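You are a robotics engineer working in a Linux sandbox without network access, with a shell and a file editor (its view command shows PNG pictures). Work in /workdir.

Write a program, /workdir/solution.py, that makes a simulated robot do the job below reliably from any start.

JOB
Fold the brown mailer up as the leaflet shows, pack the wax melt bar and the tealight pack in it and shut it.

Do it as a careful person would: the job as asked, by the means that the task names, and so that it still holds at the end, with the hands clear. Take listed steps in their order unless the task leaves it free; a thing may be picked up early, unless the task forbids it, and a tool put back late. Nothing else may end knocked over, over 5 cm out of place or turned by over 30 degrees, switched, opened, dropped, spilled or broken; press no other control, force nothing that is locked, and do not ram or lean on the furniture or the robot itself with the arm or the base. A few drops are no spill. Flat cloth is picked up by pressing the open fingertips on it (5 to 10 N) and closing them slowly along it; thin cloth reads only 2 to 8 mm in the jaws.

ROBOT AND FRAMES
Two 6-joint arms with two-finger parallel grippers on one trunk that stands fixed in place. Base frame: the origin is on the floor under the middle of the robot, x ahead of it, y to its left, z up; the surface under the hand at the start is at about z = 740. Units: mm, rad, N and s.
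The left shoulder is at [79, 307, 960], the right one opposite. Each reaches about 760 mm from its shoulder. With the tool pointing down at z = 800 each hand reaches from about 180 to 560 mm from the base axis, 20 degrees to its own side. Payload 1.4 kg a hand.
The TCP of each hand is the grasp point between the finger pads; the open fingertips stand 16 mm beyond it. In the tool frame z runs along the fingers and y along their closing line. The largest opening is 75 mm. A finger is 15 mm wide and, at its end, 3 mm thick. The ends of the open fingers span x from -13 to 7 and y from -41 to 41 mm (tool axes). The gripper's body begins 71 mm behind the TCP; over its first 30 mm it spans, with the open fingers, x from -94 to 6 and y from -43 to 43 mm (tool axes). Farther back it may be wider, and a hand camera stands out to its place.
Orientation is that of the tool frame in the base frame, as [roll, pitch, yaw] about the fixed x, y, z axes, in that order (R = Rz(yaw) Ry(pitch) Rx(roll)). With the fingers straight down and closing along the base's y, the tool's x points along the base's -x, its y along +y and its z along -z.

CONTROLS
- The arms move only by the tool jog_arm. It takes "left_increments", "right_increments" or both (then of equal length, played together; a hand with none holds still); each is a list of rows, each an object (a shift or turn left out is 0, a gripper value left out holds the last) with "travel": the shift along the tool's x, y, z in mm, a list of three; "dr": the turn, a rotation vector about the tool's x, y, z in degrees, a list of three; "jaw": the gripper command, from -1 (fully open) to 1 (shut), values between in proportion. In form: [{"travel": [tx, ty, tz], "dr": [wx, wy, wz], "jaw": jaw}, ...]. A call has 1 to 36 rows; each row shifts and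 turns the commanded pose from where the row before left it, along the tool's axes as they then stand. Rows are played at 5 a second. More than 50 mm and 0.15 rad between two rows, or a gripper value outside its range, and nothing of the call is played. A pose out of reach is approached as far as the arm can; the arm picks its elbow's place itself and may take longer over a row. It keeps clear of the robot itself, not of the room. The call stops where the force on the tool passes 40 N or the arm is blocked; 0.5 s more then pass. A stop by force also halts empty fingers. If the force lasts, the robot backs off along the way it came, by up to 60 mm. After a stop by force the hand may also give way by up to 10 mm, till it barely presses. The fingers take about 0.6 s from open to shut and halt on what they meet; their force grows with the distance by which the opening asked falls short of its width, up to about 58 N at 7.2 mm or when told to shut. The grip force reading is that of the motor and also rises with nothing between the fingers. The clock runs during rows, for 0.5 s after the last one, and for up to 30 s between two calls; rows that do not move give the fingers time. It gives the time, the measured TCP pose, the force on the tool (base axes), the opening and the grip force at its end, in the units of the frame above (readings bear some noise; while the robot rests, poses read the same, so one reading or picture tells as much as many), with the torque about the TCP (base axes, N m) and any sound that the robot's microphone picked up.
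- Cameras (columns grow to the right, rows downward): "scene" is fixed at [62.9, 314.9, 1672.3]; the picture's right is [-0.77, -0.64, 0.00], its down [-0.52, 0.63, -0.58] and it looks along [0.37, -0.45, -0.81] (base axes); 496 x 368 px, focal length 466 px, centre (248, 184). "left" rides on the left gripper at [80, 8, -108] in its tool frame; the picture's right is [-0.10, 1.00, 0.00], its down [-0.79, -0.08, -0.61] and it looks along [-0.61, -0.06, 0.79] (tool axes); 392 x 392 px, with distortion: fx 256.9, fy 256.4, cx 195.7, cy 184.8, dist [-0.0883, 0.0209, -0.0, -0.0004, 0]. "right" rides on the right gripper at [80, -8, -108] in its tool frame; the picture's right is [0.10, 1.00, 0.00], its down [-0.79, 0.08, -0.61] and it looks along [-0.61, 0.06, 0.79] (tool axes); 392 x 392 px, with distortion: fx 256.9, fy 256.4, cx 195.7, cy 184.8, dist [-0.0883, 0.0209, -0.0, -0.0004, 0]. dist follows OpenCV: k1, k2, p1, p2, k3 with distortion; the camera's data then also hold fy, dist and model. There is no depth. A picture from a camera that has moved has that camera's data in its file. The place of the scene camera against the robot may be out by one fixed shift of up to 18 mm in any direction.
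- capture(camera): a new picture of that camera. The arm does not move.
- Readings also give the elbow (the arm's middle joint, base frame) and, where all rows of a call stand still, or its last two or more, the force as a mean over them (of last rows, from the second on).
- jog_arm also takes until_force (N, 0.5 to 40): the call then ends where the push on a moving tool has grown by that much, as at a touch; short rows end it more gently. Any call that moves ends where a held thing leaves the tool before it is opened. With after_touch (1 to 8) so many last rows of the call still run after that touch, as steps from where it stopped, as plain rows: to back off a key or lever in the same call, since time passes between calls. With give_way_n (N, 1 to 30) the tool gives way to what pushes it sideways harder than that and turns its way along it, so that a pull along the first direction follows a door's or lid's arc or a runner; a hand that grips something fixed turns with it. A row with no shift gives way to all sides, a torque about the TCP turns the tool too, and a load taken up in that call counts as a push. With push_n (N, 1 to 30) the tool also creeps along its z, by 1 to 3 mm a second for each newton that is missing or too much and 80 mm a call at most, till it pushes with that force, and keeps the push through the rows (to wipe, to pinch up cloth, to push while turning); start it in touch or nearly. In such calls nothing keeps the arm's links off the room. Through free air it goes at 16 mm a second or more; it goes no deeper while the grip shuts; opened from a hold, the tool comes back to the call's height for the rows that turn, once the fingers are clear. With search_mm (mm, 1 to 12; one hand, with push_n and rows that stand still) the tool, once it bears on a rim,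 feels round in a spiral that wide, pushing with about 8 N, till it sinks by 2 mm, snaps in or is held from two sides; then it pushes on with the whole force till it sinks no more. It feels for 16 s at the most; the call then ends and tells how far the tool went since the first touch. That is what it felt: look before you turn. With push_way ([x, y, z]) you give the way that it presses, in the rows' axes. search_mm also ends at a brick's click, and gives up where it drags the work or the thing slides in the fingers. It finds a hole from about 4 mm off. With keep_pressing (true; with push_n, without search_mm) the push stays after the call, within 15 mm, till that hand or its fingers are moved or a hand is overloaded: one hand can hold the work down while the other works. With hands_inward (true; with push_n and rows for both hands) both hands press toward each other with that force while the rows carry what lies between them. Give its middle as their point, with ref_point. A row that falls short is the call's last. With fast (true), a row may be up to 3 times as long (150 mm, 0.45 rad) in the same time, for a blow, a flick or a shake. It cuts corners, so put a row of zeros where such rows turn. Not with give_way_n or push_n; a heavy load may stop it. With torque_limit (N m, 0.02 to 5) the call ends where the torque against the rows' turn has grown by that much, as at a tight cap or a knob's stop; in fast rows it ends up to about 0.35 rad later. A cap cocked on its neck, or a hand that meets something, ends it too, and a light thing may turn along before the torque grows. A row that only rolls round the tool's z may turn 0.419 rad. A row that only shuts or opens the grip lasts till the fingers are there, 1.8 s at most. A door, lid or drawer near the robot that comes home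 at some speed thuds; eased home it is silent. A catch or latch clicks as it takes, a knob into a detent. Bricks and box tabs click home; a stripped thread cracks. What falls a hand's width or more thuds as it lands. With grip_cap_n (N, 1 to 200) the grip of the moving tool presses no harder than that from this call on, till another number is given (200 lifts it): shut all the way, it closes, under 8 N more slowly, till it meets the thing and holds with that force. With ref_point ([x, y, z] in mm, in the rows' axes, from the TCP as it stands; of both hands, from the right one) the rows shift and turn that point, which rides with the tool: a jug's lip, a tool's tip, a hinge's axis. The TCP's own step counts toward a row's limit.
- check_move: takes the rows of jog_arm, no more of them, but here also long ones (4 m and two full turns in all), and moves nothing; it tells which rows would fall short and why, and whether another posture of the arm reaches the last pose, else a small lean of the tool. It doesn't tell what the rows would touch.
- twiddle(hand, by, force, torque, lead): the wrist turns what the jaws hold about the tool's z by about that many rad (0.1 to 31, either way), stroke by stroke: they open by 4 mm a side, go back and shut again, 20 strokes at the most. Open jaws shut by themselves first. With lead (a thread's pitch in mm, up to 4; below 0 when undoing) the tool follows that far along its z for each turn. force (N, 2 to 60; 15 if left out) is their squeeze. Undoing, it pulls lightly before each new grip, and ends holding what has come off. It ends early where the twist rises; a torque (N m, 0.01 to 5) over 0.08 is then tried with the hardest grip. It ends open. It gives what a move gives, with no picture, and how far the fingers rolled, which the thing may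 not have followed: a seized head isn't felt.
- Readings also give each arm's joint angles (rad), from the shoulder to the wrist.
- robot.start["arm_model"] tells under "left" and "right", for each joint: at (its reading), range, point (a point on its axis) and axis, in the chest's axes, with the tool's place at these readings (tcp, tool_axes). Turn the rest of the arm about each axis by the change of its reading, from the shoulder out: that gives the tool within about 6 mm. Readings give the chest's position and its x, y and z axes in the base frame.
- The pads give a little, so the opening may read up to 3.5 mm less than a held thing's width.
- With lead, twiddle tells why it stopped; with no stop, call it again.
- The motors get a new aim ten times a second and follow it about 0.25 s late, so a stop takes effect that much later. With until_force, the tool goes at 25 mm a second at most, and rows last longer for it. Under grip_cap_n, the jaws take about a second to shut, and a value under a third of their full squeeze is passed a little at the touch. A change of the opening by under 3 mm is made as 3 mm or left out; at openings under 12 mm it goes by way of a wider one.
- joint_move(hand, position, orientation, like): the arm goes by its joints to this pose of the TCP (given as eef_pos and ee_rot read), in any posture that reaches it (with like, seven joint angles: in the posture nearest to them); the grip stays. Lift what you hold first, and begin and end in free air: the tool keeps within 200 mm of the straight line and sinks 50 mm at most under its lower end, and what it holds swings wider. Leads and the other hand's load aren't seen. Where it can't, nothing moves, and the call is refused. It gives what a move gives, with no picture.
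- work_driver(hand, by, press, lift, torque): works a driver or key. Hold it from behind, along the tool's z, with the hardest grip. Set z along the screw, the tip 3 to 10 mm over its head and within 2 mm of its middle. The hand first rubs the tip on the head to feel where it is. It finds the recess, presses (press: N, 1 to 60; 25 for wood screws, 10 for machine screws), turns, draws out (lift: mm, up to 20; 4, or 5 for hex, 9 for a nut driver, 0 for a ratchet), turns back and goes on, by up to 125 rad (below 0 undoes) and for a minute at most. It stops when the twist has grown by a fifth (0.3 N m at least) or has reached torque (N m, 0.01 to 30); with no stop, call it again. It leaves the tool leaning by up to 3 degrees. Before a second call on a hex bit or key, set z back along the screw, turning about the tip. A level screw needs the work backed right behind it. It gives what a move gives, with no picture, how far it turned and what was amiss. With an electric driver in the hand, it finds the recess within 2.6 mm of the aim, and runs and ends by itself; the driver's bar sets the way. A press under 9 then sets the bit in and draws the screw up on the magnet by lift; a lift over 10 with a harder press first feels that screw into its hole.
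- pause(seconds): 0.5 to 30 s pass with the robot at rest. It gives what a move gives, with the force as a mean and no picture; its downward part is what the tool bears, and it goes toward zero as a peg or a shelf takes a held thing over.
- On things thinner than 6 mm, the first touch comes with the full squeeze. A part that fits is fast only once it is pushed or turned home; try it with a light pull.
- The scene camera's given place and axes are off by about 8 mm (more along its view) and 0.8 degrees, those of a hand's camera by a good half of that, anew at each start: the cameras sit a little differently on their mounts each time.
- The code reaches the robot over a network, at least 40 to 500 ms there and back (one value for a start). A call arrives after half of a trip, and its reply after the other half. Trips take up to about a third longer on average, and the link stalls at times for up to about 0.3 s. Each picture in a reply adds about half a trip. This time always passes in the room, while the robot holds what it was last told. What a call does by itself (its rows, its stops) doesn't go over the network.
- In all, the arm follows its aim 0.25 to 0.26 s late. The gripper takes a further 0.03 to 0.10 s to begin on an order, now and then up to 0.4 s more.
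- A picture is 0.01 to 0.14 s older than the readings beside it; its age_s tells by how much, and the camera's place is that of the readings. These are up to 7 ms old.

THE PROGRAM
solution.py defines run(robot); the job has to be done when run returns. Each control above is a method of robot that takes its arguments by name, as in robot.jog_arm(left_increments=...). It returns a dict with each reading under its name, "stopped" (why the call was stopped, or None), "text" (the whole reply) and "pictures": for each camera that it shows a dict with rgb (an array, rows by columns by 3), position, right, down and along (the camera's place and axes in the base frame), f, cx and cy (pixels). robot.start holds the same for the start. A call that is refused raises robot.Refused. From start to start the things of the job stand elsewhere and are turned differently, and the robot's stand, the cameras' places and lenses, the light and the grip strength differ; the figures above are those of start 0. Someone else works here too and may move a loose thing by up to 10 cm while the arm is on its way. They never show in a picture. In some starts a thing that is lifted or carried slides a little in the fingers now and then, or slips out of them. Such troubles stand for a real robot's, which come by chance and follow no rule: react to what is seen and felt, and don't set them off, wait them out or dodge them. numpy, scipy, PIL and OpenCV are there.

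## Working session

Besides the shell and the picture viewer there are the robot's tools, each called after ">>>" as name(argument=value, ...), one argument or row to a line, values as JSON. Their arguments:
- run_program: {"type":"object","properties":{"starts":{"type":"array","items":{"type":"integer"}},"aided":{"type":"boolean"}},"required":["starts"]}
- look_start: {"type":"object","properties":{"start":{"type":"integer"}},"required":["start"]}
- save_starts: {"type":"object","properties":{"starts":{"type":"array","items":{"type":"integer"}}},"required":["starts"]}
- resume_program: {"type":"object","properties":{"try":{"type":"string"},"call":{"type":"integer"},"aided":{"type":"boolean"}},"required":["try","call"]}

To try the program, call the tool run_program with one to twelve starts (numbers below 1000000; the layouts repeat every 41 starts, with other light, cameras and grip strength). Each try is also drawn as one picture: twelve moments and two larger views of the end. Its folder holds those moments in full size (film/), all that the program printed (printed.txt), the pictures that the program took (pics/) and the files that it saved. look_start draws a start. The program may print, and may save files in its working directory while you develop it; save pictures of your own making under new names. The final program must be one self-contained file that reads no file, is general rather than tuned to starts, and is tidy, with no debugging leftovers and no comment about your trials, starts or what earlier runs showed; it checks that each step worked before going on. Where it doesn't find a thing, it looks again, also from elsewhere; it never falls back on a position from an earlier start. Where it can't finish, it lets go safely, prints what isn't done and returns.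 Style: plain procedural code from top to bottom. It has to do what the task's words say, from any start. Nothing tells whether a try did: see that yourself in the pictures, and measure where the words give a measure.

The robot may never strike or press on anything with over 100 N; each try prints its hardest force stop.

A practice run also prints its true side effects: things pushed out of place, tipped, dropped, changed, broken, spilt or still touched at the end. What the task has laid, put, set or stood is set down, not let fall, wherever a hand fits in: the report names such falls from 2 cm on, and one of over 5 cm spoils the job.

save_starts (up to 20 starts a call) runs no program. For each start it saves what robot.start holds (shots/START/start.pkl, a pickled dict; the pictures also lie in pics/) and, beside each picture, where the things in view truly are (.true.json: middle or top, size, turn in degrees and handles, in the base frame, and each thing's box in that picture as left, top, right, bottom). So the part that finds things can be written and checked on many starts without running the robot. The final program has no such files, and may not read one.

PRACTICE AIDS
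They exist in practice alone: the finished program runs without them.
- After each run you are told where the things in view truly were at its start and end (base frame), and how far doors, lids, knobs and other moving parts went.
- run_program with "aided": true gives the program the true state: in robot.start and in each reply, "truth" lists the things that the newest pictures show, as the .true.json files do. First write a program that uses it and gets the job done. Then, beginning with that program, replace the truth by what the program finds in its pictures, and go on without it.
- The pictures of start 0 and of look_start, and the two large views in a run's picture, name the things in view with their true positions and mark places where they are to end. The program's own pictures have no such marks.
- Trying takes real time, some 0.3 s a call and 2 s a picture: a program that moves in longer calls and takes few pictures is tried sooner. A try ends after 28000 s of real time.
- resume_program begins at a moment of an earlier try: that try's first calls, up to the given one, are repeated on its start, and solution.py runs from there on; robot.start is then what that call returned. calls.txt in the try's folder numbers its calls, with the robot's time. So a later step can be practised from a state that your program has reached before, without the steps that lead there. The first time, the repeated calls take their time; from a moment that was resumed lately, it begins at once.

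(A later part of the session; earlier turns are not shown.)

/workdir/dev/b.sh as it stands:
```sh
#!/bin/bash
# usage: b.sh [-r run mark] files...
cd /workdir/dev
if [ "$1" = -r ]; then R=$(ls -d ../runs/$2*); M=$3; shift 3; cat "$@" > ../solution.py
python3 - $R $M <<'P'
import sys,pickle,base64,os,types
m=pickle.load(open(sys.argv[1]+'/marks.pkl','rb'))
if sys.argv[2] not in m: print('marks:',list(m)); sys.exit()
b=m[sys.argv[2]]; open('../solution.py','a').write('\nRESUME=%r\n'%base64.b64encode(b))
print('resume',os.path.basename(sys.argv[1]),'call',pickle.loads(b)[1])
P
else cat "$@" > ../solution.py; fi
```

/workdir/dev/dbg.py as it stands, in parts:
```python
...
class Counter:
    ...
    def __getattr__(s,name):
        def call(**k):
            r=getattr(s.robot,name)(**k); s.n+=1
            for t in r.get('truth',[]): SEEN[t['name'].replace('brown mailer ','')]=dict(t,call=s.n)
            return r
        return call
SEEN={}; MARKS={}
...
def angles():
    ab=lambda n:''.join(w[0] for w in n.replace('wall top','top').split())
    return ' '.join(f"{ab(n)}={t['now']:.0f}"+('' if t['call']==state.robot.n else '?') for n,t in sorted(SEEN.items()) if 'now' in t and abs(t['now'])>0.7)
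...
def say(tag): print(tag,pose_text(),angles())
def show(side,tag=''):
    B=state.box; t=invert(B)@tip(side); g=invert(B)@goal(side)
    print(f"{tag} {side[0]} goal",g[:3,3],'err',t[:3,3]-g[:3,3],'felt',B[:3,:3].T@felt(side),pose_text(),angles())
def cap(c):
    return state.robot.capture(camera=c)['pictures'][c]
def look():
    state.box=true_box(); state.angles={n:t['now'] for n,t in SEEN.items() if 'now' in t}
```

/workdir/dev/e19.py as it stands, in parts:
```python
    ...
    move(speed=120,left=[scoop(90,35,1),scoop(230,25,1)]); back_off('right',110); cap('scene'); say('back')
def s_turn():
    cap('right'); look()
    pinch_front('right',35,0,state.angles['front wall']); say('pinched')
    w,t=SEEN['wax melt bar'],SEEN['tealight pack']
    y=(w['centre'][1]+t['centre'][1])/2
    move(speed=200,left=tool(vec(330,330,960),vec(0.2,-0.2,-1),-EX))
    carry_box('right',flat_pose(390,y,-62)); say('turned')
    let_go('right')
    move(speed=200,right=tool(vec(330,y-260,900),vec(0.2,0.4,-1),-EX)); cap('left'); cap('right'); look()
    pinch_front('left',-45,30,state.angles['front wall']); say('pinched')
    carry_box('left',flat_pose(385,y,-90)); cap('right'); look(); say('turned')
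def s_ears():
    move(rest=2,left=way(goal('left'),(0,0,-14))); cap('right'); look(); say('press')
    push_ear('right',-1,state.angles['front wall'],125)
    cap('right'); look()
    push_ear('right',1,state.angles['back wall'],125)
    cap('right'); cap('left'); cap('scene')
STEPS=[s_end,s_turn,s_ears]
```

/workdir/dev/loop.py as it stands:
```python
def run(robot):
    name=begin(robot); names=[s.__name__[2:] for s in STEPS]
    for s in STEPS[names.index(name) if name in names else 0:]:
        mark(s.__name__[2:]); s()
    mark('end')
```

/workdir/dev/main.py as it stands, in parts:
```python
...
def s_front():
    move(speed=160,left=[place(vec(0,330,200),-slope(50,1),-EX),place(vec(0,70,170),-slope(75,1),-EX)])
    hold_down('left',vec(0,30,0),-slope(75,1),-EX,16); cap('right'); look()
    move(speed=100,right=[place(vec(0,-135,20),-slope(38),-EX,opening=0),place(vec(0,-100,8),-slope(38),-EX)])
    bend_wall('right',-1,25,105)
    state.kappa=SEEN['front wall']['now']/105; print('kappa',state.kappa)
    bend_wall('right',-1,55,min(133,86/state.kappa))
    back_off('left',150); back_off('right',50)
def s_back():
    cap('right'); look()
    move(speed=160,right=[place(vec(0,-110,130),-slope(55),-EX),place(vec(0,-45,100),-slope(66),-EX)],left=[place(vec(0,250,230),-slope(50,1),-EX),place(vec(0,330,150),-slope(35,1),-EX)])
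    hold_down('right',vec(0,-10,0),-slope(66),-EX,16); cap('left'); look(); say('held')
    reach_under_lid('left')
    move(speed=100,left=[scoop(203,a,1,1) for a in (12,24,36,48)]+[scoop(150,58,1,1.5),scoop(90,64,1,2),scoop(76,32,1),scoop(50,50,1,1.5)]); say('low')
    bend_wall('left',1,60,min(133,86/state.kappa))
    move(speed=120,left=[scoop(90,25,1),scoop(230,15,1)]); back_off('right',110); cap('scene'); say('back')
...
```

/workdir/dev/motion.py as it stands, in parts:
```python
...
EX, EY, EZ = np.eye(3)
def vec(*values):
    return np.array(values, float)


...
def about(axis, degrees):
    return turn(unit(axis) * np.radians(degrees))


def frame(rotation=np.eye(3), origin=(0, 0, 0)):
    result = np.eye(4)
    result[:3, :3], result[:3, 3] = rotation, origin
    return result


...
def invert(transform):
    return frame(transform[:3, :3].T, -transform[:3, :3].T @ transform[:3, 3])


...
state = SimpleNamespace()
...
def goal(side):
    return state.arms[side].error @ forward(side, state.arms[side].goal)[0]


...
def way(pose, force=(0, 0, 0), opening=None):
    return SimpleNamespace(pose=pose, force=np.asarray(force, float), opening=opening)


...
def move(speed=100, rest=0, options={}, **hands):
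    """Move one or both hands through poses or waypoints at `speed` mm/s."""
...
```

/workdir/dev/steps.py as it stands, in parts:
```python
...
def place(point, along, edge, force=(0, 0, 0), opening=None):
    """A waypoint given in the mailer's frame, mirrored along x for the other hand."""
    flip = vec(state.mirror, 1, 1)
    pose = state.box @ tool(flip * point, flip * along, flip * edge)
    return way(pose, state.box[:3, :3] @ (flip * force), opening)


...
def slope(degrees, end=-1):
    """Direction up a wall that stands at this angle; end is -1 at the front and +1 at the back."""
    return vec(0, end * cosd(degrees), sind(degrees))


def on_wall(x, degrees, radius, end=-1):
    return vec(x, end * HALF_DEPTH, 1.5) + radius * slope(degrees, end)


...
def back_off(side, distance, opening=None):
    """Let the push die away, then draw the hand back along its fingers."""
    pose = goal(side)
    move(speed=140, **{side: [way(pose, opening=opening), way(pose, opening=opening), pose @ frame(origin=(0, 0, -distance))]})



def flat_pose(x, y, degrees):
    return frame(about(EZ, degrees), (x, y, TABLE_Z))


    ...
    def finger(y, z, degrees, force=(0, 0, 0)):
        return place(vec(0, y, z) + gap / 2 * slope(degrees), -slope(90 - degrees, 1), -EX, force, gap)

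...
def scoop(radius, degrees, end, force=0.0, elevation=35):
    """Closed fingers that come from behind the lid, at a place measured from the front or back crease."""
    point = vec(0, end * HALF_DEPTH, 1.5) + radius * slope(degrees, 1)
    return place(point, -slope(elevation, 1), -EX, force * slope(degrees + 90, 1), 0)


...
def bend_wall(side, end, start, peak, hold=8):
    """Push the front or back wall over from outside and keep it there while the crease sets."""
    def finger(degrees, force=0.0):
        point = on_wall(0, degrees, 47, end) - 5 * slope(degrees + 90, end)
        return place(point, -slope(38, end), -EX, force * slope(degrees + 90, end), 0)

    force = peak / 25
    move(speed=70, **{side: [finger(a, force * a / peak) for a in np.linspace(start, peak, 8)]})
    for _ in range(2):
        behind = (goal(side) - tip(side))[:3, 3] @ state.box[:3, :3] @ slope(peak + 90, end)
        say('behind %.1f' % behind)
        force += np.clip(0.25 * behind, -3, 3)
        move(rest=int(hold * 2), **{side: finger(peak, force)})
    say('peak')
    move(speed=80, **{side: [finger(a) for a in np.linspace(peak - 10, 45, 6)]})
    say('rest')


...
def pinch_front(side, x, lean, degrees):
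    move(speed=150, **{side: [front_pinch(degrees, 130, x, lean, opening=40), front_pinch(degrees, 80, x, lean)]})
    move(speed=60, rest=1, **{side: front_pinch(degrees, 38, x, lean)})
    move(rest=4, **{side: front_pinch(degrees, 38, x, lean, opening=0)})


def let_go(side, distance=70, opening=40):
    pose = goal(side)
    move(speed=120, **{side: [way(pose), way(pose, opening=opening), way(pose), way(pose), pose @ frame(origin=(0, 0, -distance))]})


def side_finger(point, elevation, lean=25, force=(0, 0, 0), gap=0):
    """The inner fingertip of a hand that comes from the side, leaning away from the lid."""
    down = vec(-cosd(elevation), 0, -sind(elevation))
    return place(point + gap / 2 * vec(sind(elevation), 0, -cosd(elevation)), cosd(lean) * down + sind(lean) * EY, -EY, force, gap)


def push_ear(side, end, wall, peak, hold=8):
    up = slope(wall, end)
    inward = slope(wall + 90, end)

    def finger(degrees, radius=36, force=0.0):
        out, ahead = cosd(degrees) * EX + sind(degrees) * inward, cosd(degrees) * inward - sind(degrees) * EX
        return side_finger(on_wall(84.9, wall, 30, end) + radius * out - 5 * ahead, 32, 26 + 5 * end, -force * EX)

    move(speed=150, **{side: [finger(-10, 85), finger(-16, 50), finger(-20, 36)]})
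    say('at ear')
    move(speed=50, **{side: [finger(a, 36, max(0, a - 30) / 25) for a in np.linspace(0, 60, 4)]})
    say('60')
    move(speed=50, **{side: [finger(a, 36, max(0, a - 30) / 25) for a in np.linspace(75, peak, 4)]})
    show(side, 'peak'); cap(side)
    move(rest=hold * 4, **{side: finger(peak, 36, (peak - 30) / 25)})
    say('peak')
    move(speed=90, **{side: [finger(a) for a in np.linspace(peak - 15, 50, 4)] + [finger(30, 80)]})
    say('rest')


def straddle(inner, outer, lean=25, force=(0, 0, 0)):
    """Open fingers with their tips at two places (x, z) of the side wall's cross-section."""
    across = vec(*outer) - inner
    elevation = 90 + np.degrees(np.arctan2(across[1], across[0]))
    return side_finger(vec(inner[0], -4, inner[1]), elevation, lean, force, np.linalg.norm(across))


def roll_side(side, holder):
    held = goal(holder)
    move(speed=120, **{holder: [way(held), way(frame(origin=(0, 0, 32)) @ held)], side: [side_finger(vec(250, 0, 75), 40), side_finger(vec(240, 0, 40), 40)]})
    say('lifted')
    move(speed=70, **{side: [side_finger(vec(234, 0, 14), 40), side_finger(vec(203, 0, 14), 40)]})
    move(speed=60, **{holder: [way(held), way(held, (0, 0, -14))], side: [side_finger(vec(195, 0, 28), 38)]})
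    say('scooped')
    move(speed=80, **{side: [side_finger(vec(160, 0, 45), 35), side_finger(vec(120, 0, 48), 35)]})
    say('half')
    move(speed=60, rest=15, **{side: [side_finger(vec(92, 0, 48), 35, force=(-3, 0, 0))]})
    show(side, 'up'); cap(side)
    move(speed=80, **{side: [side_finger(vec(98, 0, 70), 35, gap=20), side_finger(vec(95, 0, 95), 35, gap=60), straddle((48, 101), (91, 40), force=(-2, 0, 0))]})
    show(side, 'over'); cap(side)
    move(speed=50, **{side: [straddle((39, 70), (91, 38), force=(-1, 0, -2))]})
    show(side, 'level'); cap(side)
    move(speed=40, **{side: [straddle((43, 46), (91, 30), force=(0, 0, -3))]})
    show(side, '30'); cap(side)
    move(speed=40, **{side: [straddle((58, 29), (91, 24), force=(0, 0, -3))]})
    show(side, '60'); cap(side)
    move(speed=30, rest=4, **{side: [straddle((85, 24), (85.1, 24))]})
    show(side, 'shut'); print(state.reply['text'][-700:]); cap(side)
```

```bash
cd /workdir/dev; python3 - <<'E'
s=open('main.py').read()
s=s[:s.index('STEPS=')]
s=s.replace('86/state.kappa','90/state.kappa')
e=open('e19.py').read()
e=e[e.index('def s_turn'):e.index('STEPS=')]
e=e.replace("125)","min(140,84/state.kappa))").replace("    cap('right'); cap('left'); cap('scene')\n","")
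s+=e+'''def s_roll():
    cap('right'); look()
    roll_side('right','left')
def s_open():
    let_go('right',80); say('open'); cap('right'); cap('left')
STEPS=[s_drag,s_lift,s_crease,s_front,s_back,s_turn,s_ears,s_roll,s_open]
'''
open('main.py','w').write(s)
s=open('dbg.py').read()
s=s.replace("            return r\n","            for l in r.get('text','').splitlines():\n                if any(w in l.lower() for w in ('sound','click','heard','thud')): print('SOUND',l)\n            return r\n")
open('dbg.py','w').write(s)
s=open('steps.py').read()
s=s.replace("; print(state.reply['text'][-700:])","").replace("max(0, a - 30) / 25","max(0, a - 30) / 60").replace("(peak - 30) / 25","(peak - 30) / 60")
open('steps.py','w').write(s)
E
./b.sh -r 033_start35 lift motion.py dbg.py steps.py main.py loop.py
```

```text
resume 033_start35 call 20
```

>>> resume_program(
  try="033_start35",
  call=20,
  aided=true,
)

```text
start 35: the program crashed; ended at 207 s after 86 calls; force stops 0; side effects: order box front is still touched; picture: runs/040_start35/film.png
truly, at the start (base frame, mm): brown mailer middle [486.0, 11.0, 741.0], turned -92.0 degrees; wax melt bar middle [470.0, 294.0, 749.0], turned -107.0 degrees; brown mailer inside top [490.0, 10.0, 743.0], turned -92.0 degrees; tealight pack middle [482.0, -339.0, 749.0], turned -95.0 degrees; brown mailer left front ear middle [407.0, 120.0, 741.0], turned to -0.0 degrees (shut 90.0, open 0.0); brown mailer front wall middle [403.0, 13.0, 741.0], turned to 0.0 degrees (shut 90.0, open 0.0); brown mailer left outer wall middle [489.0, 130.0, 741.0], turned to -0.0 degrees (shut 90.0, open 0.0); brown mailer left wall top middle [490.0, 165.0, 741.0], turned to -0.0 degrees (shut 90.0, open 0.0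); brown mailer left inner wall middle [491.0, 199.0, 741.0], turned to -0.0 degrees (shut 90.0, open 0.0); brown mailer right front ear middle [401.0, -95.0, 741.0], turned to -0.0 degrees (shut 90.0, open 0.0); brown mailer left back ear middle [570.0, 116.0, 741.0], turned to 0.0 degrees (shut 90.0, open 0.0); brown mailer back wall middle [569.0, 8.0, 741.0], turned to -0.0 degrees (shut 90.0, open 0.0); brown mailer right outer wall middle [482.0, -109.0, 741.0], turned to -0.0 degrees (shut 90.0, open 0.0); brown mailer right wall top middle [481.0, -144.0, 741.0], turned to -0.0 degrees (shut 90.0, open 0.0); brown mailer right back ear middle [564.0, -99.0, 741.0], turned to 0.0 degrees (shut 90.0, open 0.0); brown mailer right inner wall middle [480.0, -178.0, 741.0], turned to -0.0 degrees (shut 90.0, open 0.0)
truly, at the end (base frame, mm): brown mailer middle [387.0, -37.0, 742.0], turned -89.0 degrees; wax melt bar middle [464.0, 263.0, 749.0], turned -107.0 degrees; brown mailer inside top [391.0, -37.0, 743.0], turned -89.0 degrees; tealight pack middle [482.0, -339.0, 749.0], turned -95.0 degrees; brown mailer left front ear middle [325.0, 70.0, 770.0], turned to -0.8 degrees (shut 90.0, open 0.0); brown mailer front wall middle [327.0, -38.0, 772.0], turned to 74.8 degrees (shut 90.0, open 0.0); brown mailer right front ear middle [330.0, -145.0, 770.0], turned to -0.8 degrees (shut 90.0, open 0.0); brown mailer right inner wall middle [391.0, -225.0, 743.0], turned to 0.0 degrees (shut 90.0, open 0.0); brown mailer right wall top middle [390.0, -191.0, 742.0], turned to -0.0 degrees (shut 90.0, open 0.0); brown mailer left outer wall middle [385.0, 83.0, 741.0], turned to 0.0 degrees (shut 90.0, open 0.0); brown mailer right outer wall middle [390.0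, -157.0, 742.0], turned to 0.8 degrees (shut 90.0, open 0.0); brown mailer left wall top middle [384.0, 118.0, 742.0], turned to 0.1 degrees (shut 90.0, open 0.0); brown mailer left back ear middle [448.0, 72.0, 769.0], turned to 0.1 degrees (shut 90.0, open 0.0); brown mailer back wall middle [451.0, -35.0, 771.0], turned to 67.5 degrees (shut 90.0, open 0.0); brown mailer left inner wall middle [383.0, 152.0, 742.0], turned to -0.0 degrees (shut 90.0, open 0.0); brown mailer right back ear middle [452.0, -143.0, 769.0], turned to 0.0 degrees (shut 90.0, open 0.0)
truly, parts that move: brown mailer left front ear turns from 90 (shut) to 0 (open) degrees: -0 at the start, -0.9 to -0 on the way, -0.8 at the end; brown mailer front wall turns from 90 (shut) to 0 (open) degrees: 0 at the start, 0 to 134.7 on the way, 74.8 at the end; brown mailer left outer wall turns from 90 (shut) to 0 (open) degrees: -0 at the start, -0 to 2.5 on the way, 0 at the end; brown mailer left wall top turns from 90 (shut) to 0 (open) degrees: -0 at the start, -0 to 0.1 on the way, 0.1 at the end; brown mailer left inner wall turns from 90 (shut) to 0 (open) degrees: -0 at the start, -0 to -0 on the way, -0 at the end; brown mailer right front ear turns from 90 (shut) to 0 (open) degrees: -0 at the start, -0.9 to -0 on the way, -0.8 at the end; brown mailer left back ear turns from 90 (shut) to 0 (open) degrees: 0 at the start, 0 to 0.1 on the way, 0.1 at the end; brown mailer back wall turns from 90 (shut) to 0 (open) degrees: -0 at the start, -0 to 127.1 on the way, 67.5 at the end
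1?
behind -2.7 [419 -92 741 y-6 t0] bw=14 fw=104 tf=1?
peak [419 -92 741 y-6 t0] bw=14 fw=104 tf=1?
rest [419 -92 741 y-6 t0] bw=14 fw=60 tf=1?
kappa 0.5733333333333334
behind -3.7 [419 -92 741 y-6 t0] bw=14 fw=134 tf=1?
behind -4.0 [419 -92 741 y-6 t0] bw=14 fw=135 tf=1?
peak [419 -92 741 y-6 t0] bw=14 fw=135 lfe=-1 rfe=-1 tf=1?
rest [419 -92 741 y-6 t0] bw=14 fw=79 lfe=-1 rfe=-1 tf=1?
held [418 -92 741 y-6 t0] bw=14 fw=79 lfe=-1 rfe=-1 tf=1
low [418 -93 741 y-7 t0] bw=49 fw=78 lfe=-1 l=29 rfe=-1 tf=1
behind 5.7 [418 -93 741 y-7 t0] bw=123 fw=78 lfe=-1 l=-16 rfe=-1 tf=-1
behind 2.3 [418 -93 741 y-7 t0] bw=126 fw=78 lfe=-1 l=-22 rfe=-1 tf=-1
peak [418 -93 741 y-7 t0] bw=127 fw=78 lfe=-1 l=-24 rfe=-1 tf=-1
rest [418 -93 741 y-7 t0] bw=70 fw=78 lfe=-1 l=-2 rfe=-1 tf=-1
back [418 -93 741 y-7 t0] bw=70 fw=78 lfe=-1 l=-2 rfe=-1 tf=-1
pinched [413 -94 742 y-2 t0] bw=69 fw=78 lfe=-1 l=-2 rfe=-1 tf=-1?
turned [381 -28 743 y-56 t1] bw=68 fw=77 lfe=-1 l=-2 rfe=-1 row=1 tf=-1?
pinched [381 -28 742 y-56 t0] bw=68 fw=75 lfe=-1 l=-2 rfe=-1 tf=-1?
turned [388 -37 743 y-89 t1] bw=68 fw=74 lfe=-1 l=-2 rfe=-1 row=1 tf=-1?
press [387 -37 742 y-89 t0] bw=68 fw=75 lfe=-1 l=-2 rfe=-1 row=1 tf=-1?
STOP right hand out of reach, approached as far as the arm can: row 6 (row 6: the arm would meet the robot's body; short by 8.0 mm and 0.035 rad)
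Traceback (most recent call last):
  File "solution.py", line 586, in run
    mark(s.__name__[2:]); s()
                          ~^^
  File "solution.py", line 574, in s_ears
    push_ear('right',-1,state.angles['front wall'],min(140,84/state.kappa))
    ~~~~~~~~^^^^^^^^^^^^^^^^^^^^^^^^^^^^^^^^^^^^^^^^^^^^^^^^^^^^^^^^^^^^^^^
  File "solution.py", line 489, in push_ear
    move(speed=150, **{side: [finger(-10, 85), finger(-16, 50), finger(-20, 36)]})
    ~~~~^^^^^^^^^^^^^^^^^^^^^^^^^^^^^^^^^^^^^^^^^^^^^^^^^^^^^^^^^^^^^^^^^^^^^^^^^^
  File "solution.py", line 217, in move
    return play({side: part + [part[-1]] * rest for side, part in rows.items()}, **options)
  File "solution.py", line 194, in play
    if STRICT: raise Trouble(fault)
               ^^^^^^^^^^^^^^^^^^^^
<run_path>.Trouble: right hand out of reach, approached as far as the arm can: row 6 (row 6: the arm would meet the robot's body; short by 8.0 mm and 0.035 rad)
```

```bash
cd /workdir; cat runs/040*/printed.txt | cut -c1-190
```

```text
lifted [419 -95 741 y-5 t0] bw=8 l=9 tf=3
lifted [419 -95 741 y-5 t0] bw=26 l=14 tf=5
set [419 -95 741 y-5 t0] bw=6 l=-2 tf=1
in [416 -132 791 y-5 t74] bw=18 fw=74 low=2 row=2 tf=1?
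up [415 -145 793 y-5 t89] bw=18 fw=89 low=1 row=1 tf=1?
left [418 -102 771 y-5 t34] bw=18 fw=89? low=1 row=1 tf=1
crease [419 -91 754 y-6 t14] bw=14? fw=36 tf=1
behind -1.4 [419 -93 741 y-6 t0] bw=14 fw=103 tf=1?
behind -2.7 [419 -92 741 y-6 t0] bw=14 fw=104 tf=1?
peak [419 -92 741 y-6 t0] bw=14 fw=104 tf=1?
rest [419 -92 741 y-6 t0] bw=14 fw=60 tf=1?
kappa 0.5733333333333334
behind -3.7 [419 -92 741 y-6 t0] bw=14 fw=134 tf=1?
behind -4.0 [419 -92 741 y-6 t0] bw=14 fw=135 tf=1?
peak [419 -92 741 y-6 t0] bw=14 fw=135 lfe=-1 rfe=-1 tf=1?
rest [419 -92 741 y-6 t0] bw=14 fw=79 lfe=-1 rfe=-1 tf=1?
held [418 -92 741 y-6 t0] bw=14 fw=79 lfe=-1 rfe=-1 tf=1
low [418 -93 741 y-7 t0] bw=49 fw=78 lfe=-1 l=29 rfe=-1 tf=1
behind 5.7 [418 -93 741 y-7 t0] bw=123 fw=78 lfe=-1 l=-16 rfe=-1 tf=-1
behind 2.3 [418 -93 741 y-7 t0] bw=126 fw=78 lfe=-1 l=-22 rfe=-1 tf=-1
peak [418 -93 741 y-7 t0] bw=127 fw=78 lfe=-1 l=-24 rfe=-1 tf=-1
rest [418 -93 741 y-7 t0] bw=70 fw=78 lfe=-1 l=-2 rfe=-1 tf=-1
back [418 -93 741 y-7 t0] bw=70 fw=78 lfe=-1 l=-2 rfe=-1 tf=-1
pinched [413 -94 742 y-2 t0] bw=69 fw=78 lfe=-1 l=-2 rfe=-1 tf=-1?
turned [381 -28 743 y-56 t1] bw=68 fw=77 lfe=-1 l=-2 rfe=-1 row=1 tf=-1?
pinched [381 -28 742 y-56 t0] bw=68 fw=75 lfe=-1 l=-2 rfe=-1 tf=-1?
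turned [388 -37 743 y-89 t1] bw=68 fw=74 lfe=-1 l=-2 rfe=-1 row=1 tf=-1?
press [387 -37 742 y-89 t0] bw=68 fw=75 lfe=-1 l=-2 rfe=-1 row=1 tf=-1?
STOP right hand out of reach, approached as far as the arm can: row 6 (row 6: the arm would meet the robot's body; short by 8.0 mm and 0.035 rad)
Traceback (most recent call last):
  File "solution.py", line 586, in run
    mark(s.__name__[2:]); s()
                          ~^^
  File "solution.py", line 574, in s_ears
    push_ear('right',-1,state.angles['front wall'],min(140,84/state.kappa))
    ~~~~~~~~^^^^^^^^^^^^^^^^^^^^^^^^^^^^^^^^^^^^^^^^^^^^^^^^^^^^^^^^^^^^^^^
  File "solution.py", line 489, in push_ear
    move(speed=150, **{side: [finger(-10, 85), finger(-16, 50), finger(-20, 36)]})
    ~~~~^^^^^^^^^^^^^^^^^^^^^^^^^^^^^^^^^^^^^^^^^^^^^^^^^^^^^^^^^^^^^^^^^^^^^^^^^^
  File "solution.py", line 217, in move
    return play({side: part + [part[-1]] * rest for side, part in rows.items()}, **options)
  File "solution.py", line 194, in play
    if STRICT: raise Trouble(fault)
               ^^^^^^^^^^^^^^^^^^^^
<run_path>.Trouble: right hand out of reach, approached as far as the arm can: row 6 (row 6: the arm would meet the robot's body; short by 8.0 mm and 0.035 rad)
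```

```bash
cd /workdir/dev; python3 - <<'E'
s=open('main.py').read()
a=s.index("    bend_wall('right',-1,25,105)"); b=s.index("    back_off('left',150)")
s=s[:a]+"    bend_wall('right',-1,25,152)\n"+s[b:]
a=s.index("    bend_wall('left',1,60,min"); b=s.index("def s_turn")
s=s[:a]+'''    bend_wall('left',1,60,118,3)
    back_off('right',110)
def s_back2():
    cap('right'); look()
    move(speed=140,right=[place(vec(0,-110,100),-slope(50),-EX),place(vec(0,-90,30),-slope(33),-EX),place(vec(0,-62,8),-slope(33),-EX)])
    move(speed=30,right=place(vec(0,-55,8),-slope(33),-EX,(0,2,0))); say('fence')
    bend_wall('left',1,65,154); cap('scene')
    move(speed=120,left=[scoop(90,35,1),scoop(230,25,1)]); back_off('right',60); cap('scene'); say('back')
    move(speed=140,right=place(vec(0,-110,120),-slope(60),-EX))
'''+s[b:]
s=s.replace("min(140,84/state.kappa)","143").replace("flat_pose(390,y,-62)","flat_pose(410,y,-62)").replace("flat_pose(385,y,-90)","flat_pose(410,y,-90)").replace("s_back,","s_back,s_back2,")
s=s.replace("    pinch_front('right',35,0,state.angles['front wall'])","    pinch_front('right',35,0,state.angles['front wall'])")
open('main.py','w').write(s)
s=open('steps.py').read()
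s=s.replace("32, 26 + 5 * end","32, 20 + 10 * end")
s=s.replace("""    say('peak')
    move(speed=80, **{side: [finger(a) for a in np.linspace(peak - 10, 45, 6)]})""","""    show(side,'peak')
    move(speed=80, **{side: [finger(a) for a in np.linspace(peak - 10, 45, 6)]})""")
open('steps.py','w').write(s)
E
./b.sh -r 040_start35 front motion.py dbg.py steps.py main.py loop.py
```

```text
resume 040_start35 call 54
```

>>> resume_program(
  try="040_start35",
  call=54,
  aided=true,
)

```text
start 35: the program ran to its end; ended at 270 s after 90 calls; force stops 0; side effects: order box front is still touched; picture: runs/041_start35/film.png
truly, at the start (base frame, mm): brown mailer middle [486.0, 11.0, 741.0], turned -92.0 degrees; wax melt bar middle [470.0, 294.0, 749.0], turned -107.0 degrees; brown mailer inside top [490.0, 10.0, 743.0], turned -92.0 degrees; tealight pack middle [482.0, -339.0, 749.0], turned -95.0 degrees; brown mailer left front ear middle [407.0, 120.0, 741.0], turned to -0.0 degrees (shut 90.0, open 0.0); brown mailer front wall middle [403.0, 13.0, 741.0], turned to 0.0 degrees (shut 90.0, open 0.0); brown mailer left outer wall middle [489.0, 130.0, 741.0], turned to -0.0 degrees (shut 90.0, open 0.0); brown mailer left wall top middle [490.0, 165.0, 741.0], turned to -0.0 degrees (shut 90.0, open 0.0); brown mailer left inner wall middle [491.0, 199.0, 741.0], turned to -0.0 degrees (shut 90.0, open 0.0); brown mailer right front ear middle [401.0, -95.0, 741.0], turned to -0.0 degrees (shut 90.0, open 0.0); brown mailer left back ear middle [570.0, 116.0, 741.0], turned to 0.0 degrees (shut 90.0, open 0.0); brown mailer back wall middle [569.0, 8.0, 741.0], turned to -0.0 degrees (shut 90.0, open 0.0); brown mailer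 right outer wall middle [482.0, -109.0, 741.0], turned to -0.0 degrees (shut 90.0, open 0.0); brown mailer right wall top middle [481.0, -144.0, 741.0], turned to -0.0 degrees (shut 90.0, open 0.0); brown mailer right back ear middle [564.0, -99.0, 741.0], turned to 0.0 degrees (shut 90.0, open 0.0); brown mailer right inner wall middle [480.0, -178.0, 741.0], turned to -0.0 degrees (shut 90.0, open 0.0)
truly, at the end (base frame, mm): brown mailer middle [412.0, -25.0, 742.0], turned -87.0 degrees; wax melt bar middle [465.0, 261.0, 749.0], turned -107.0 degrees; brown mailer inside top [416.0, -25.0, 743.0], turned -87.0 degrees; tealight pack middle [482.0, -339.0, 749.0], turned -95.0 degrees; brown mailer right inner wall middle [416.0, -128.0, 814.0], turned to 63.8 degrees (shut 90.0, open 0.0); brown mailer left front ear middle [347.0, 79.0, 771.0], turned to -6.6 degrees (shut 90.0, open 0.0); brown mailer front wall middle [355.0, -28.0, 772.0], turned to 80.0 degrees (shut 90.0, open 0.0); brown mailer right front ear middle [381.0, -112.0, 775.0], turned to 89.1 degrees (shut 90.0, open 0.0); brown mailer right wall top middle [417.0, -153.0, 794.0], turned to 31.3 degrees (shut 90.0, open 0.0); brown mailer right outer wall middle [416.0, -133.0, 766.0], turned to 51.6 degrees (shut 90.0, open 0.0); brown mailer left outer wall middle [406.0, 94.0, 742.0], turned to 0.3 degrees (shut 90.0, open 0.0); brown mailer right back ear middle [467.0, -113.0, 779.0], turned to 78.1 degrees (shut 90.0, open 0.0); brown mailer left wall top middle [405.0, 129.0, 742.0], turned to 0.0 degrees (shut 90.0, open 0.0); brown mailer left back ear middle [476.0, 85.0, 766.0], turned to 0.1 degrees (shut 90.0, open 0.0); brown mailer back wall middle [482.0, -22.0, 767.0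], turned to 53.3 degrees (shut 90.0, open 0.0); brown mailer left inner wall middle [403.0, 163.0, 742.0], turned to -0.0 degrees (shut 90.0, open 0.0)
truly, parts that move: brown mailer left front ear turns from 90 (shut) to 0 (open) degrees: -0 at the start, -19.7 to -0 on the way, -6.6 at the end; brown mailer front wall turns from 90 (shut) to 0 (open) degrees: 0 at the start, 0 to 143.6 on the way, 80 at the end; brown mailer left outer wall turns from 90 (shut) to 0 (open) degrees: -0 at the start, -0.1 to 2.5 on the way, 0.3 at the end; brown mailer left wall top turns from 90 (shut) to 0 (open) degrees: -0 at the start, -0 to 0.1 on the way, 0 at the end; brown mailer left inner wall turns from 90 (shut) to 0 (open) degrees: -0 at the start, -0 to -0 on the way, -0 at the end; brown mailer right front ear turns from 90 (shut) to 0 (open) degrees: -0 at the start, -19.7 to 151 on the way, 89.1 at the end; brown mailer left back ear turns from 90 (shut) to 0 (open) degrees: 0 at the start, 0 to 0.1 on the way, 0.1 at the end; brown mailer back wall turns from 90 (shut) to 0 (open) degrees: -0 at the start, -0 to 114.2 on the way, 53.3 at the end
fe=-7 tf=-1
pinched [412 -82 742 y-1 t0] bw=58 fw=83 lfe=-7 l=6 rfe=-7 tf=-1
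turned [405 -31 743 y-56 t1] bw=58 fw=82 lfe=-7 l=6 rfe=-7 row=1 tf=-1?
pinched [405 -31 741 y-57 t0] bw=57 fw=81 lfe=-7 l=6 rfe=-7 tf=-1?
turned [416 -39 743 y-89 t1] bw=57 fw=78 lfe=-7 l=6 rfe=-7 row=1 tf=-1?
press [415 -39 742 y-89 t0] bw=57 fw=79 lfe=-7 l=6 rfe=-7 row=1 tf=-1?
at ear [415 -39 742 y-89 t0] bw=57 fw=79 lfe=-7 l=6? rfe=-4 row=1 tf=-1?
60 [415 -39 742 y-89 t0] bw=57 fw=79 lfe=-7 l=6? rfe=60 row=1 tf=-1?
peak r goal [ 59.2 -31.8  35.7] err [-3.6  0.2  0.8] felt [-1.6  0.2 -0.8] [415 -39 742 y-89 t0] bw=57 fw=79 lfe=-7 l=6? rfe=151 row=1 tf=-1?
peak [415 -39 742 y-89 t0] bw=57 fw=79 lfe=-7 l=6? rfe=151 row=1 tf=-1?
rest [415 -39 742 y-89 t0] bw=57 fw=79 lfe=-7 l=6? rfe=89 tf=-1?
at ear [415 -38 742 y-89 t0] bw=57 fw=79 lfe=-7 l=6? rbe=-6 rfe=89 tf=-1?
60 [415 -38 744 y-88 t2] bw=59 fw=82 lfe=-7 l=6? rbe=54 rfe=89 tf=-1?
peak r goal [59.2 46.3 40.6] err [-7.6 -3.6  3.3] felt [-1.6  1.4 -0.5] [415 -38 742 y-88 t0] bw=52 fw=79 lfe=-7 l=6 rbe=134 rfe=89 tf=-1?
peak [416 -38 742 y-88 t0] bw=51 fw=79 lfe=-7 l=6 rbe=134 rfe=89 tf=-1?
rest [416 -38 742 y-88 t0] bw=51 fw=79 lfe=-7 l=6? rbe=79 rfe=89 tf=-1?
lifted [413 -39 758 y-89 t18] bw=51 fw=61 lfe=-7 l=6? rbe=79 rfe=89 tf=-1?
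scooped [411 -25 742 y-87 t0] bw=52 fw=81 lfe=-7 l=6? rbe=79 rfe=89 riw=6 row=5 rt=6 tf=-1?
half [411 -25 742 y-87 t0] bw=52 fw=80 lfe=-7 l=6? rbe=79 rfe=89 riw=5 row=46 rt=5 tf=-1?
up r goal [92. -0. 48.] err [-6.4 -5.9  3.6] felt [-3.6  1.7 -2. ] [411 -25 742 y-87 t0] bw=52 fw=80 lfe=-7 l=6? rbe=84 rfe=89 row=82 tf=-1?
over r goal [69.5 -4.  70.5] err [-4.2 -5.   0.1] felt [-1.6  0.7  0.1] [411 -25 742 y-87 t0] bw=52 fw=80 lfe=-7 l=6? rbe=97 rfe=120 riw=13 row=94 rt=27 tf=-1?
level r goal [65. -4. 54.] err [-10.   -3.1   3.2] felt [ 2.  -0.3 -2.2] [411 -25 741 y-87 t0] bw=52 fw=80 lfe=-7 l=6? rbe=100 rfe=107 riw=19 row=93 rt=64 tf=-1?
30 r goal [67. -4. 38.] err [-8.2 -3.8  3. ] felt [ 0.8  1.1 -6.8] [411 -25 741 y-87 t0] bw=52 fw=80 lfe=-7 l=6? rbe=96 rfe=104 riw=77 row=92 rt=46 tf=-1?
60 r goal [74.5 -4.  26.5] err [-13.3  -3.4  11.1] felt [  0.5   4.  -12.5] [412 -25 741 y-87 t0] bw=52 fw=80 lfe=-7 l=6? rbe=89 rfe=89 riw=99 row=89 rt=39 tf=-1?
shut r goal [85.1 -4.  24. ] err [-18.   -1.8  11. ] felt [ 2.6  3.4 -7. ] [412 -25 741 y-87 t0] bw=53 fw=80 lfe=-7 l=6? rbe=89 rfe=89 riw=116 row=89 rt=40 tf=-1?
open [412 -25 742 y-87 t0] bw=53 fw=80 lfe=-7 l=6? rbe=78 rfe=89 riw=64 row=52 rt=31 tf=-1?
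```

```bash
cd /workdir; cat runs/041*/printed.txt | cut -c1-190 | head -34
```

```text
behind 5.5 [419 -93 741 y-6 t0] bw=14 fw=138 lfe=-6 rfe=-6 tf=1?
behind 2.5 [419 -92 741 y-6 t0] bw=14 fw=143 lfe=-17 rfe=-17 tf=1?
peak r goal [ -0.  -12.3  28. ] err [-6.  -6.7 -1.5] felt [  0.9   9.3 -10.5] [419 -92 741 y-6 t0] bw=14 fw=144 lfe=-20 rfe=-20 tf=1?
rest [419 -92 741 y-6 t0] bw=14 fw=84 lfe=-7 rfe=-7 tf=1?
held [418 -91 741 y-6 t0] bw=14 fw=79 lfe=-7 rfe=-7 tf=1
low [419 -92 741 y-7 t0] bw=51 fw=79 lfe=-7 l=8 rfe=-7 tf=1
behind -0.6 [419 -92 741 y-7 t0] bw=114 fw=79 lfe=-7 l=1 rfe=-7
behind -0.9 [419 -92 741 y-7 t0] bw=114 fw=79 lfe=-7 l=1 rfe=-7 tf=-1
peak l goal [-0.  33.8 45.3] err [ 3.1 -8.2 13.3] felt [ 0.8 -5.  -4.7] [419 -92 741 y-7 t0] bw=114 fw=79 lfe=-7 rfe=-7 tf=-1
rest [419 -92 741 y-7 t0] bw=60 fw=79 lfe=-7 l=6 rfe=-7 tf=-1
fence [419 -90 741 y-7 t0] bw=60 fw=79 lfe=-7 l=6 rfe=-7 tf=-1
behind -19.5 [414 -94 766 y-4 t28] bw=65 fw=86 lfe=-7 l=6 rfe=-7 tf=-1?
behind -17.5 [416 -94 767 y-6 t29] bw=65 fw=85 lfe=-7 l=6 rfe=-7 tf=-1?
peak l goal [-0.  11.4 26.6] err [ -3.6   2.3 -17.4] felt [ 0.5 -0.8  1.8] [416 -95 768 y-6 t31] bw=65 fw=85 lfe=-7 l=6 rfe=-7 tf=-1?
rest [417 -81 742 y-6 t0] bw=60 fw=84 lfe=-7 l=6 rfe=-7 tf=-1
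back [417 -81 742 y-6 t0] bw=60 fw=84 lfe=-7 l=6 rfe=-7 tf=-1
pinched [412 -82 742 y-1 t0] bw=58 fw=83 lfe=-7 l=6 rfe=-7 tf=-1
turned [405 -31 743 y-56 t1] bw=58 fw=82 lfe=-7 l=6 rfe=-7 row=1 tf=-1?
pinched [405 -31 741 y-57 t0] bw=57 fw=81 lfe=-7 l=6 rfe=-7 tf=-1?
turned [416 -39 743 y-89 t1] bw=57 fw=78 lfe=-7 l=6 rfe=-7 row=1 tf=-1?
press [415 -39 742 y-89 t0] bw=57 fw=79 lfe=-7 l=6 rfe=-7 row=1 tf=-1?
at ear [415 -39 742 y-89 t0] bw=57 fw=79 lfe=-7 l=6? rfe=-4 row=1 tf=-1?
60 [415 -39 742 y-89 t0] bw=57 fw=79 lfe=-7 l=6? rfe=60 row=1 tf=-1?
peak r goal [ 59.2 -31.8  35.7] err [-3.6  0.2  0.8] felt [-1.6  0.2 -0.8] [415 -39 742 y-89 t0] bw=57 fw=79 lfe=-7 l=6? rfe=151 row=1 tf=-1?
peak [415 -39 742 y-89 t0] bw=57 fw=79 lfe=-7 l=6? rfe=151 row=1 tf=-1?
rest [415 -39 742 y-89 t0] bw=57 fw=79 lfe=-7 l=6? rfe=89 tf=-1?
at ear [415 -38 742 y-89 t0] bw=57 fw=79 lfe=-7 l=6? rbe=-6 rfe=89 tf=-1?
60 [415 -38 744 y-88 t2] bw=59 fw=82 lfe=-7 l=6? rbe=54 rfe=89 tf=-1?
peak r goal [59.2 46.3 40.6] err [-7.6 -3.6  3.3] felt [-1.6  1.4 -0.5] [415 -38 742 y-88 t0] bw=52 fw=79 lfe=-7 l=6 rbe=134 rfe=89 tf=-1?
peak [416 -38 742 y-88 t0] bw=51 fw=79 lfe=-7 l=6 rbe=134 rfe=89 tf=-1?
rest [416 -38 742 y-88 t0] bw=51 fw=79 lfe=-7 l=6? rbe=79 rfe=89 tf=-1?
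lifted [413 -39 758 y-89 t18] bw=51 fw=61 lfe=-7 l=6? rbe=79 rfe=89 tf=-1?
scooped [411 -25 742 y-87 t0] bw=52 fw=81 lfe=-7 l=6? rbe=79 rfe=89 riw=6 row=5 rt=6 tf=-1?
half [411 -25 742 y-87 t0] bw=52 fw=80 lfe=-7 l=6? rbe=79 rfe=89 riw=5 row=46 rt=5 tf=-1?
```

```bash
cd /workdir/dev; python3 - <<'E'
s=open('steps.py').read()
a=s.index("def roll_side")
s=s[:a]+'''def swung(pose, point, axis, degrees):
    """The pose turned about a line that is given in the mailer's (mirrored) frame."""
    flip = vec(state.mirror, 1, 1)
    hinge = state.box @ frame(origin=flip * point)
    return hinge @ frame(about(flip * axis, state.mirror * degrees)) @ invert(hinge) @ pose


def raise_side(side, holder):
    held = goal(holder)
    move(speed=120, **{holder: [way(held, (0, 0, -3)), way(swung(held, vec(-88, 0, 0), EY, -9), (0, 0, -3))],
                       side: [side_finger(vec(250, 0, 75), 40), side_finger(vec(243, 0, 40), 40)]})
    say('lifted'); cap(side)
    move(speed=70, **{side: [side_finger(vec(236, 0, 16), 40), side_finger(vec(203, 0, 16), 40)]})
    move(speed=60, **{holder: [way(held), way(held, (0, 0, -14))], side: [side_finger(vec(195, 0, 30), 38)]})
    say('scooped')
    move(speed=80, **{side: [side_finger(vec(160, 0, 45), 35), side_finger(vec(120, 0, 48), 35)]})
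    move(speed=60, rest=10, **{side: [side_finger(vec(92, 0, 48), 35, force=(-2, 0, 0))]})
    say('up')
    move(speed=80, **{side: [side_finger(vec(130, 0, 40), 35), side_finger(vec(160, 0, 40), 35)]})


def ear_pinch(wall, height, force=(0, 0, 0), opening=None):
    """Fingers astride the far back ear."""
    up, inward = slope(wall, 1), slope(wall + 90, 1)
    return place(on_wall(-87, wall, height, 1) + 27 * inward, -slope(wall + 28, 1), -EY, force, opening)


def square_back_wall(side, wall):
    move(speed=150, **{side: [ear_pinch(wall, 140, opening=40), ear_pinch(wall, 85)]}); cap(side)
    move(speed=60, rest=1, **{side: ear_pinch(wall, 30)})
    move(rest=4, **{side: ear_pinch(wall, 30, opening=0)}); say('ear pinched'); print(state.reply[side+'_opening'])
    move(speed=50, rest=2, **{side: [ear_pinch(a, 30, (0, 0, -12 * k / 4)) for k, a in enumerate(np.linspace(wall, 93, 5))]}); cap(side)
    show(side, 'squared')


def roll_side(side):
    move(speed=60, rest=3, **{side: [side_finger(vec(120, 0, 48), 35), side_finger(vec(92, 0, 48), 35, force=(-2, 0, 0))]})
    show(side, 'up')
    move(speed=80, **{side: [side_finger(vec(98, 0, 70), 35, gap=20), side_finger(vec(98, 0, 95), 35, gap=60), straddle((54, 101), (96, 40))]})
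    show(side, 'over')
    move(speed=50, **{side: [straddle((44, 70), (95, 38), force=(0, 0, -1))]})
    show(side, 'level')
    move(speed=40, **{side: [straddle((47, 46), (94, 30), force=(0, 0, -3))]})
    show(side, '30'); cap(side)
    move(speed=40, **{side: [straddle((60, 29), (92, 24), force=(0, 0, -3))]})
    show(side, '60'); cap(side)
    move(speed=40, **{side: [straddle((74, 24), (92, 23), force=(0, 0, -3))]})
    show(side, '80')
    move(speed=30, rest=4, **{side: [straddle((85, 22), (85.1, 22))]})
    show(side, 'shut'); cap(side)
'''
s=s.replace("""    say('at ear')
""","").replace("""    say('60')
""","").replace("""    show(side, 'peak'); cap(side)
    move(rest=hold""","""    move(rest=hold""")
open('steps.py','w').write(s)
s=open('main.py').read()
a=s.index("def s_ears")
s=s[:a]+'''def ears(side,holder):
    move(rest=2,**{holder:way(goal(holder),(0,0,-14))}); cap(side); look(); say('press')
    push_ear(side,-1,state.angles['front wall'],143)
    cap(side); look()
    push_ear(side,1,state.angles['back wall'],148)
    cap(side); look()
def s_ears():
    ears('right','left')
def s_swap():
    state.mirror=-1
    move(speed=150,right=side_finger(vec(-150,-30,130),110))
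    pinch_front('right',-50,30,state.angles['front wall']); state.mirror=1
    let_go('left',90); state.mirror=-1
    move(speed=150,left=side_finger(vec(170,-30,130),50)); cap('left'); look(); say('swapped')
def s_ears2():
    ears('left','right')
def s_raise():
    raise_side('left','right')
    w=state.angles['front wall']; g=goal('right')
    move(speed=40,rest=5,right=way(swung(g,vec(0,-51.5,1.5),EX,w-95),(0,0,-10))); cap('left'); say('nudge')
    move(speed=40,right=swung(g,vec(0,-51.5,1.5),EX,w-87))
    let_go('right',90); cap('left'); look(); say('free')
def s_square():
    square_back_wall('right',state.angles['back wall']); cap('left'); look()
def s_roll():
    roll_side('left')
def s_open():
    let_go('left',80); say('open'); cap('right'); cap('left')
STEPS=[s_drag,s_lift,s_crease,s_front,s_back,s_turn,s_ears,s_swap,s_ears2,s_raise,s_square,s_roll,s_open]
'''
open('main.py','w').write(s)
E
./b.sh -r 041_start35 turn motion.py dbg.py steps.py main.py loop.py
```

```text
resume 041_start35 call 94
```

>>> resume_program(
  try="041_start35",
  call=94,
  aided=true,
)

```text
start 35: the program crashed; ended at 350 s after 77 calls; force stops 0; side effects: order box right back ear is still touched; order box left inner is still touched; order box left dust is still touched; picture: runs/042_start35/film.png
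truly, at the start (base frame, mm): brown mailer middle [486.0, 11.0, 741.0], turned -92.0 degrees; wax melt bar middle [470.0, 294.0, 749.0], turned -107.0 degrees; brown mailer inside top [490.0, 10.0, 743.0], turned -92.0 degrees; tealight pack middle [482.0, -339.0, 749.0], turned -95.0 degrees; brown mailer left front ear middle [407.0, 120.0, 741.0], turned to -0.0 degrees (shut 90.0, open 0.0); brown mailer front wall middle [403.0, 13.0, 741.0], turned to 0.0 degrees (shut 90.0, open 0.0); brown mailer left outer wall middle [489.0, 130.0, 741.0], turned to -0.0 degrees (shut 90.0, open 0.0); brown mailer left wall top middle [490.0, 165.0, 741.0], turned to -0.0 degrees (shut 90.0, open 0.0); brown mailer left inner wall middle [491.0, 199.0, 741.0], turned to -0.0 degrees (shut 90.0, open 0.0); brown mailer right front ear middle [401.0, -95.0, 741.0], turned to -0.0 degrees (shut 90.0, open 0.0); brown mailer left back ear middle [570.0, 116.0, 741.0], turned to 0.0 degrees (shut 90.0, open 0.0); brown mailer back wall middle [569.0, 8.0, 741.0], turned to -0.0 degrees (shut 90.0, open 0.0); brown mailer right outer wall middle [482.0, -109.0, 741.0], turned to -0.0 degrees (shut 90.0, open 0.0); brown mailer right wall top middle [481.0, -144.0, 741.0], turned to -0.0 degrees (shut 90.0, open 0.0); brown mailer right back ear middle [564.0, -99.0, 741.0], turned to 0.0 degrees (shut 90.0, open 0.0); brown mailer right inner wall middle [480.0, -178.0, 741.0], turned to -0.0 degrees (shut 90.0, open 0.0)
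truly, at the end (base frame, mm): brown mailer middle [422.0, -37.0, 741.0], turned -82.0 degrees; wax melt bar middle [465.0, 261.0, 749.0], turned -107.0 degrees; brown mailer left inner wall middle [411.0, 40.0, 777.0], turned to 107.3 degrees (shut 90.0, open 0.0); brown mailer left outer wall middle [409.0, 51.0, 773.0], turned to 89.5 degrees (shut 90.0, open 0.0); brown mailer left wall top middle [410.0, 48.0, 806.0], turned to 64.2 degrees (shut 90.0, open 0.0); brown mailer right back ear middle [467.0, -116.0, 775.0], turned to 90.4 degrees (shut 90.0, open 0.0); brown mailer left front ear middle [378.0, 43.0, 774.0], turned to 89.4 degrees (shut 90.0, open 0.0); brown mailer left back ear middle [444.0, 52.0, 775.0], turned to 89.3 degrees (shut 90.0, open 0.0); brown mailer right front ear middle [402.0, -126.0, 774.0], turned to 88.8 degrees (shut 90.0, open 0.0); brown mailer right outer wall middle [438.0, -156.0, 742.0], turned to 0.7 degrees (shut 90.0, open 0.0); brown mailer right wall top middle [443.0, -190.0, 742.0], turned to 0.0 degrees (shut 90.0, open 0.0); brown mailer right lid wing middle [515.0, -125.0, 850.0], turned to 0.0 degrees (shut 90.0, open 0.0); brown mailer left lid wing middle [473.0, 64.0, 856.0], turned to 47.9 degrees (shut 90.0, open 0.0); brown mailer back wall middle [478.0, -29.0, 773.0], turned to 80.0 degrees (shut 90.0, open 0.0); brown mailer front wall middle [368.0, -44.0, 773.0], turned to 84.6 degrees (shut 90.0, open 0.0); brown mailer right inner wall middle [448.0, -224.0, 743.0], turned to 0.0 degrees (shut 90.0, open 0.0)
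truly, parts that move: brown mailer left front ear turns from 90 (shut) to 0 (open) degrees: -0 at the start, -19.7 to 147.6 on the way, 89.4 at the end; brown mailer front wall turns from 90 (shut) to 0 (open) degrees: 0 at the start, 0 to 143.6 on the way, 84.6 at the end; brown mailer left outer wall turns from 90 (shut) to 0 (open) degrees: -0 at the start, -0.1 to 91.6 on the way, 89.5 at the end; brown mailer left wall top turns from 90 (shut) to 0 (open) degrees: -0 at the start, -0 to 68 on the way, 64.2 at the end; brown mailer left inner wall turns from 90 (shut) to 0 (open) degrees: -0 at the start, -0 to 107.4 on the way, 107.3 at the end; brown mailer right front ear turns from 90 (shut) to 0 (open) degrees: -0 at the start, -19.7 to 151.7 on the way, 88.8 at the end; brown mailer left back ear turns from 90 (shut) to 0 (open) degrees: 0 at the start, -0.7 to 135.5 on the way, 89.3 at the end; brown mailer back wall turns from 90 (shut) to 0 (open) degrees: -0 at the start, -0 to 114.2 on the way, 80 at the end
5 lbe=92 lfe=95 liw=1 low=92 lt=2 l=6? rbe=81 rfe=89 tf=-1?
nudge [426 -35 741 y-84 t0] bw=51 fw=93 lbe=80 lfe=88 liw=1 low=46 lt=2 l=6? rbe=81 rfe=89 tf=-1?
free [424 -34 741 y-84 t0] bw=51? fw=85 lbe=80 lfe=87 liw=1 low=46 lt=2 l=6? rbe=81 rfe=89 tf=-1?
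ear pinched [421 -34 749 y-82 t8] bw=50 fw=85? lbe=79 lfe=87 liw=1 low=46 lt=2 l=6 rbe=87 rfe=89 tf=-1?
2.1
squared r goal [87. 23. 30.] err [-3.1 -0.6  3.9] felt [  0.6   0.3 -11.2] [418 -36 742 y-80 t0] bw=80 fw=85 lbe=79 lfe=87 liw=1 low=46 lt=2 l=6? rbe=91 rfe=89 row=1 tf=-1?
up l goal [-92.  -0.  48.] err [ 1.  -2.2  2.2] felt [ 7.8  2.6 -5.1] [418 -36 742 y-80 t0] bw=80 fw=85 lbe=90 lfe=90 liw=1 low=90 lt=2 l=6? rbe=91 rfe=89 row=1 tf=-1?
over l goal [-75.   -4.   70.5] err [-1.6 -0.1  2.5] felt [ 7.3  2.8 -4.7] [407 -48 742 y-71 t0] bw=80 fw=85 lbe=90 lfe=90 liw=13 low=90 lt=19 l=6? rbe=99 rfe=89 tf=-1?
level l goal [-69.5  -4.   54. ] err [5.3 2.6 5.1] felt [ 1.3  0.8 -5.8] [407 -48 742 y-71 t0] bw=80 fw=85? lbe=90 lfe=90 liw=13 low=90 lt=63 l=4 rbe=99 rfe=89 tf=-1?
30 l goal [-70.5  -4.   38. ] err [-1.7  2.2 -0.4] felt [ 0.4 -0.5 -4.2] [410 -45 741 y-74 t0] bw=80 fw=85 lbe=89 lfe=89 liw=68 low=90 lt=63 l=4? rbe=97 rfe=89 tf=-1?
60 l goal [-76.   -4.   26.5] err [-10.7   8.    2.3] felt [ 0.6 -1.2 -3.6] [415 -42 742 y-77 t0] bw=80 fw=85 lbe=89 lfe=89 liw=104 llw=7 low=89 lt=68 l=4? rbe=95 rfe=89 tf=-1?
STOP stopped in row 3 (left hand): the held thing left the tool; the commanded pose is now the measured one
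Traceback (most recent call last):
  File "solution.py", line 635, in run
    mark(s.__name__[2:]); s()
                          ~^^
  File "solution.py", line 628, in s_roll
    roll_side('left')
    ~~~~~~~~~^^^^^^^^
  File "solution.py", line 551, in roll_side
    move(speed=40, **{side: [straddle((74, 24), (92, 23), force=(0, 0, -3))]})
    ~~~~^^^^^^^^^^^^^^^^^^^^^^^^^^^^^^^^^^^^^^^^^^^^^^^^^^^^^^^^^^^^^^^^^^^^^^
  File "solution.py", line 217, in move
    return play({side: part + [part[-1]] * rest for side, part in rows.items()}, **options)
  File "solution.py", line 194, in play
    if STRICT: raise Trouble(fault)
               ^^^^^^^^^^^^^^^^^^^^
<run_path>.Trouble: stopped in row 3 (left hand): the held thing left the tool; the commanded pose is now the measured one
```

```bash
cd /workdir/dev; cat > e21.py <<'E'
STRICT=False
def s_roll():
    for a in (99,105):
        move(speed=40,rest=2,right=ear_pinch(a,30,(0,0,-12))); cap('left'); say('sq %d'%a)
    cap('left'); look()
    roll_side('left'); print(state.reply['left_opening'])
def s_open():
    g=goal('left')
    move(rest=4,left=way(g,(0,0,-3),opening=20)); say('loose'); 
    let_go('left',80); say('open'); cap('right'); cap('left')
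STEPS=[s_roll,s_open]
E
./b.sh -r 042_start35 roll motion.py dbg.py steps.py e21.py loop.py
```

```text
resume 042_start35 call 163
```

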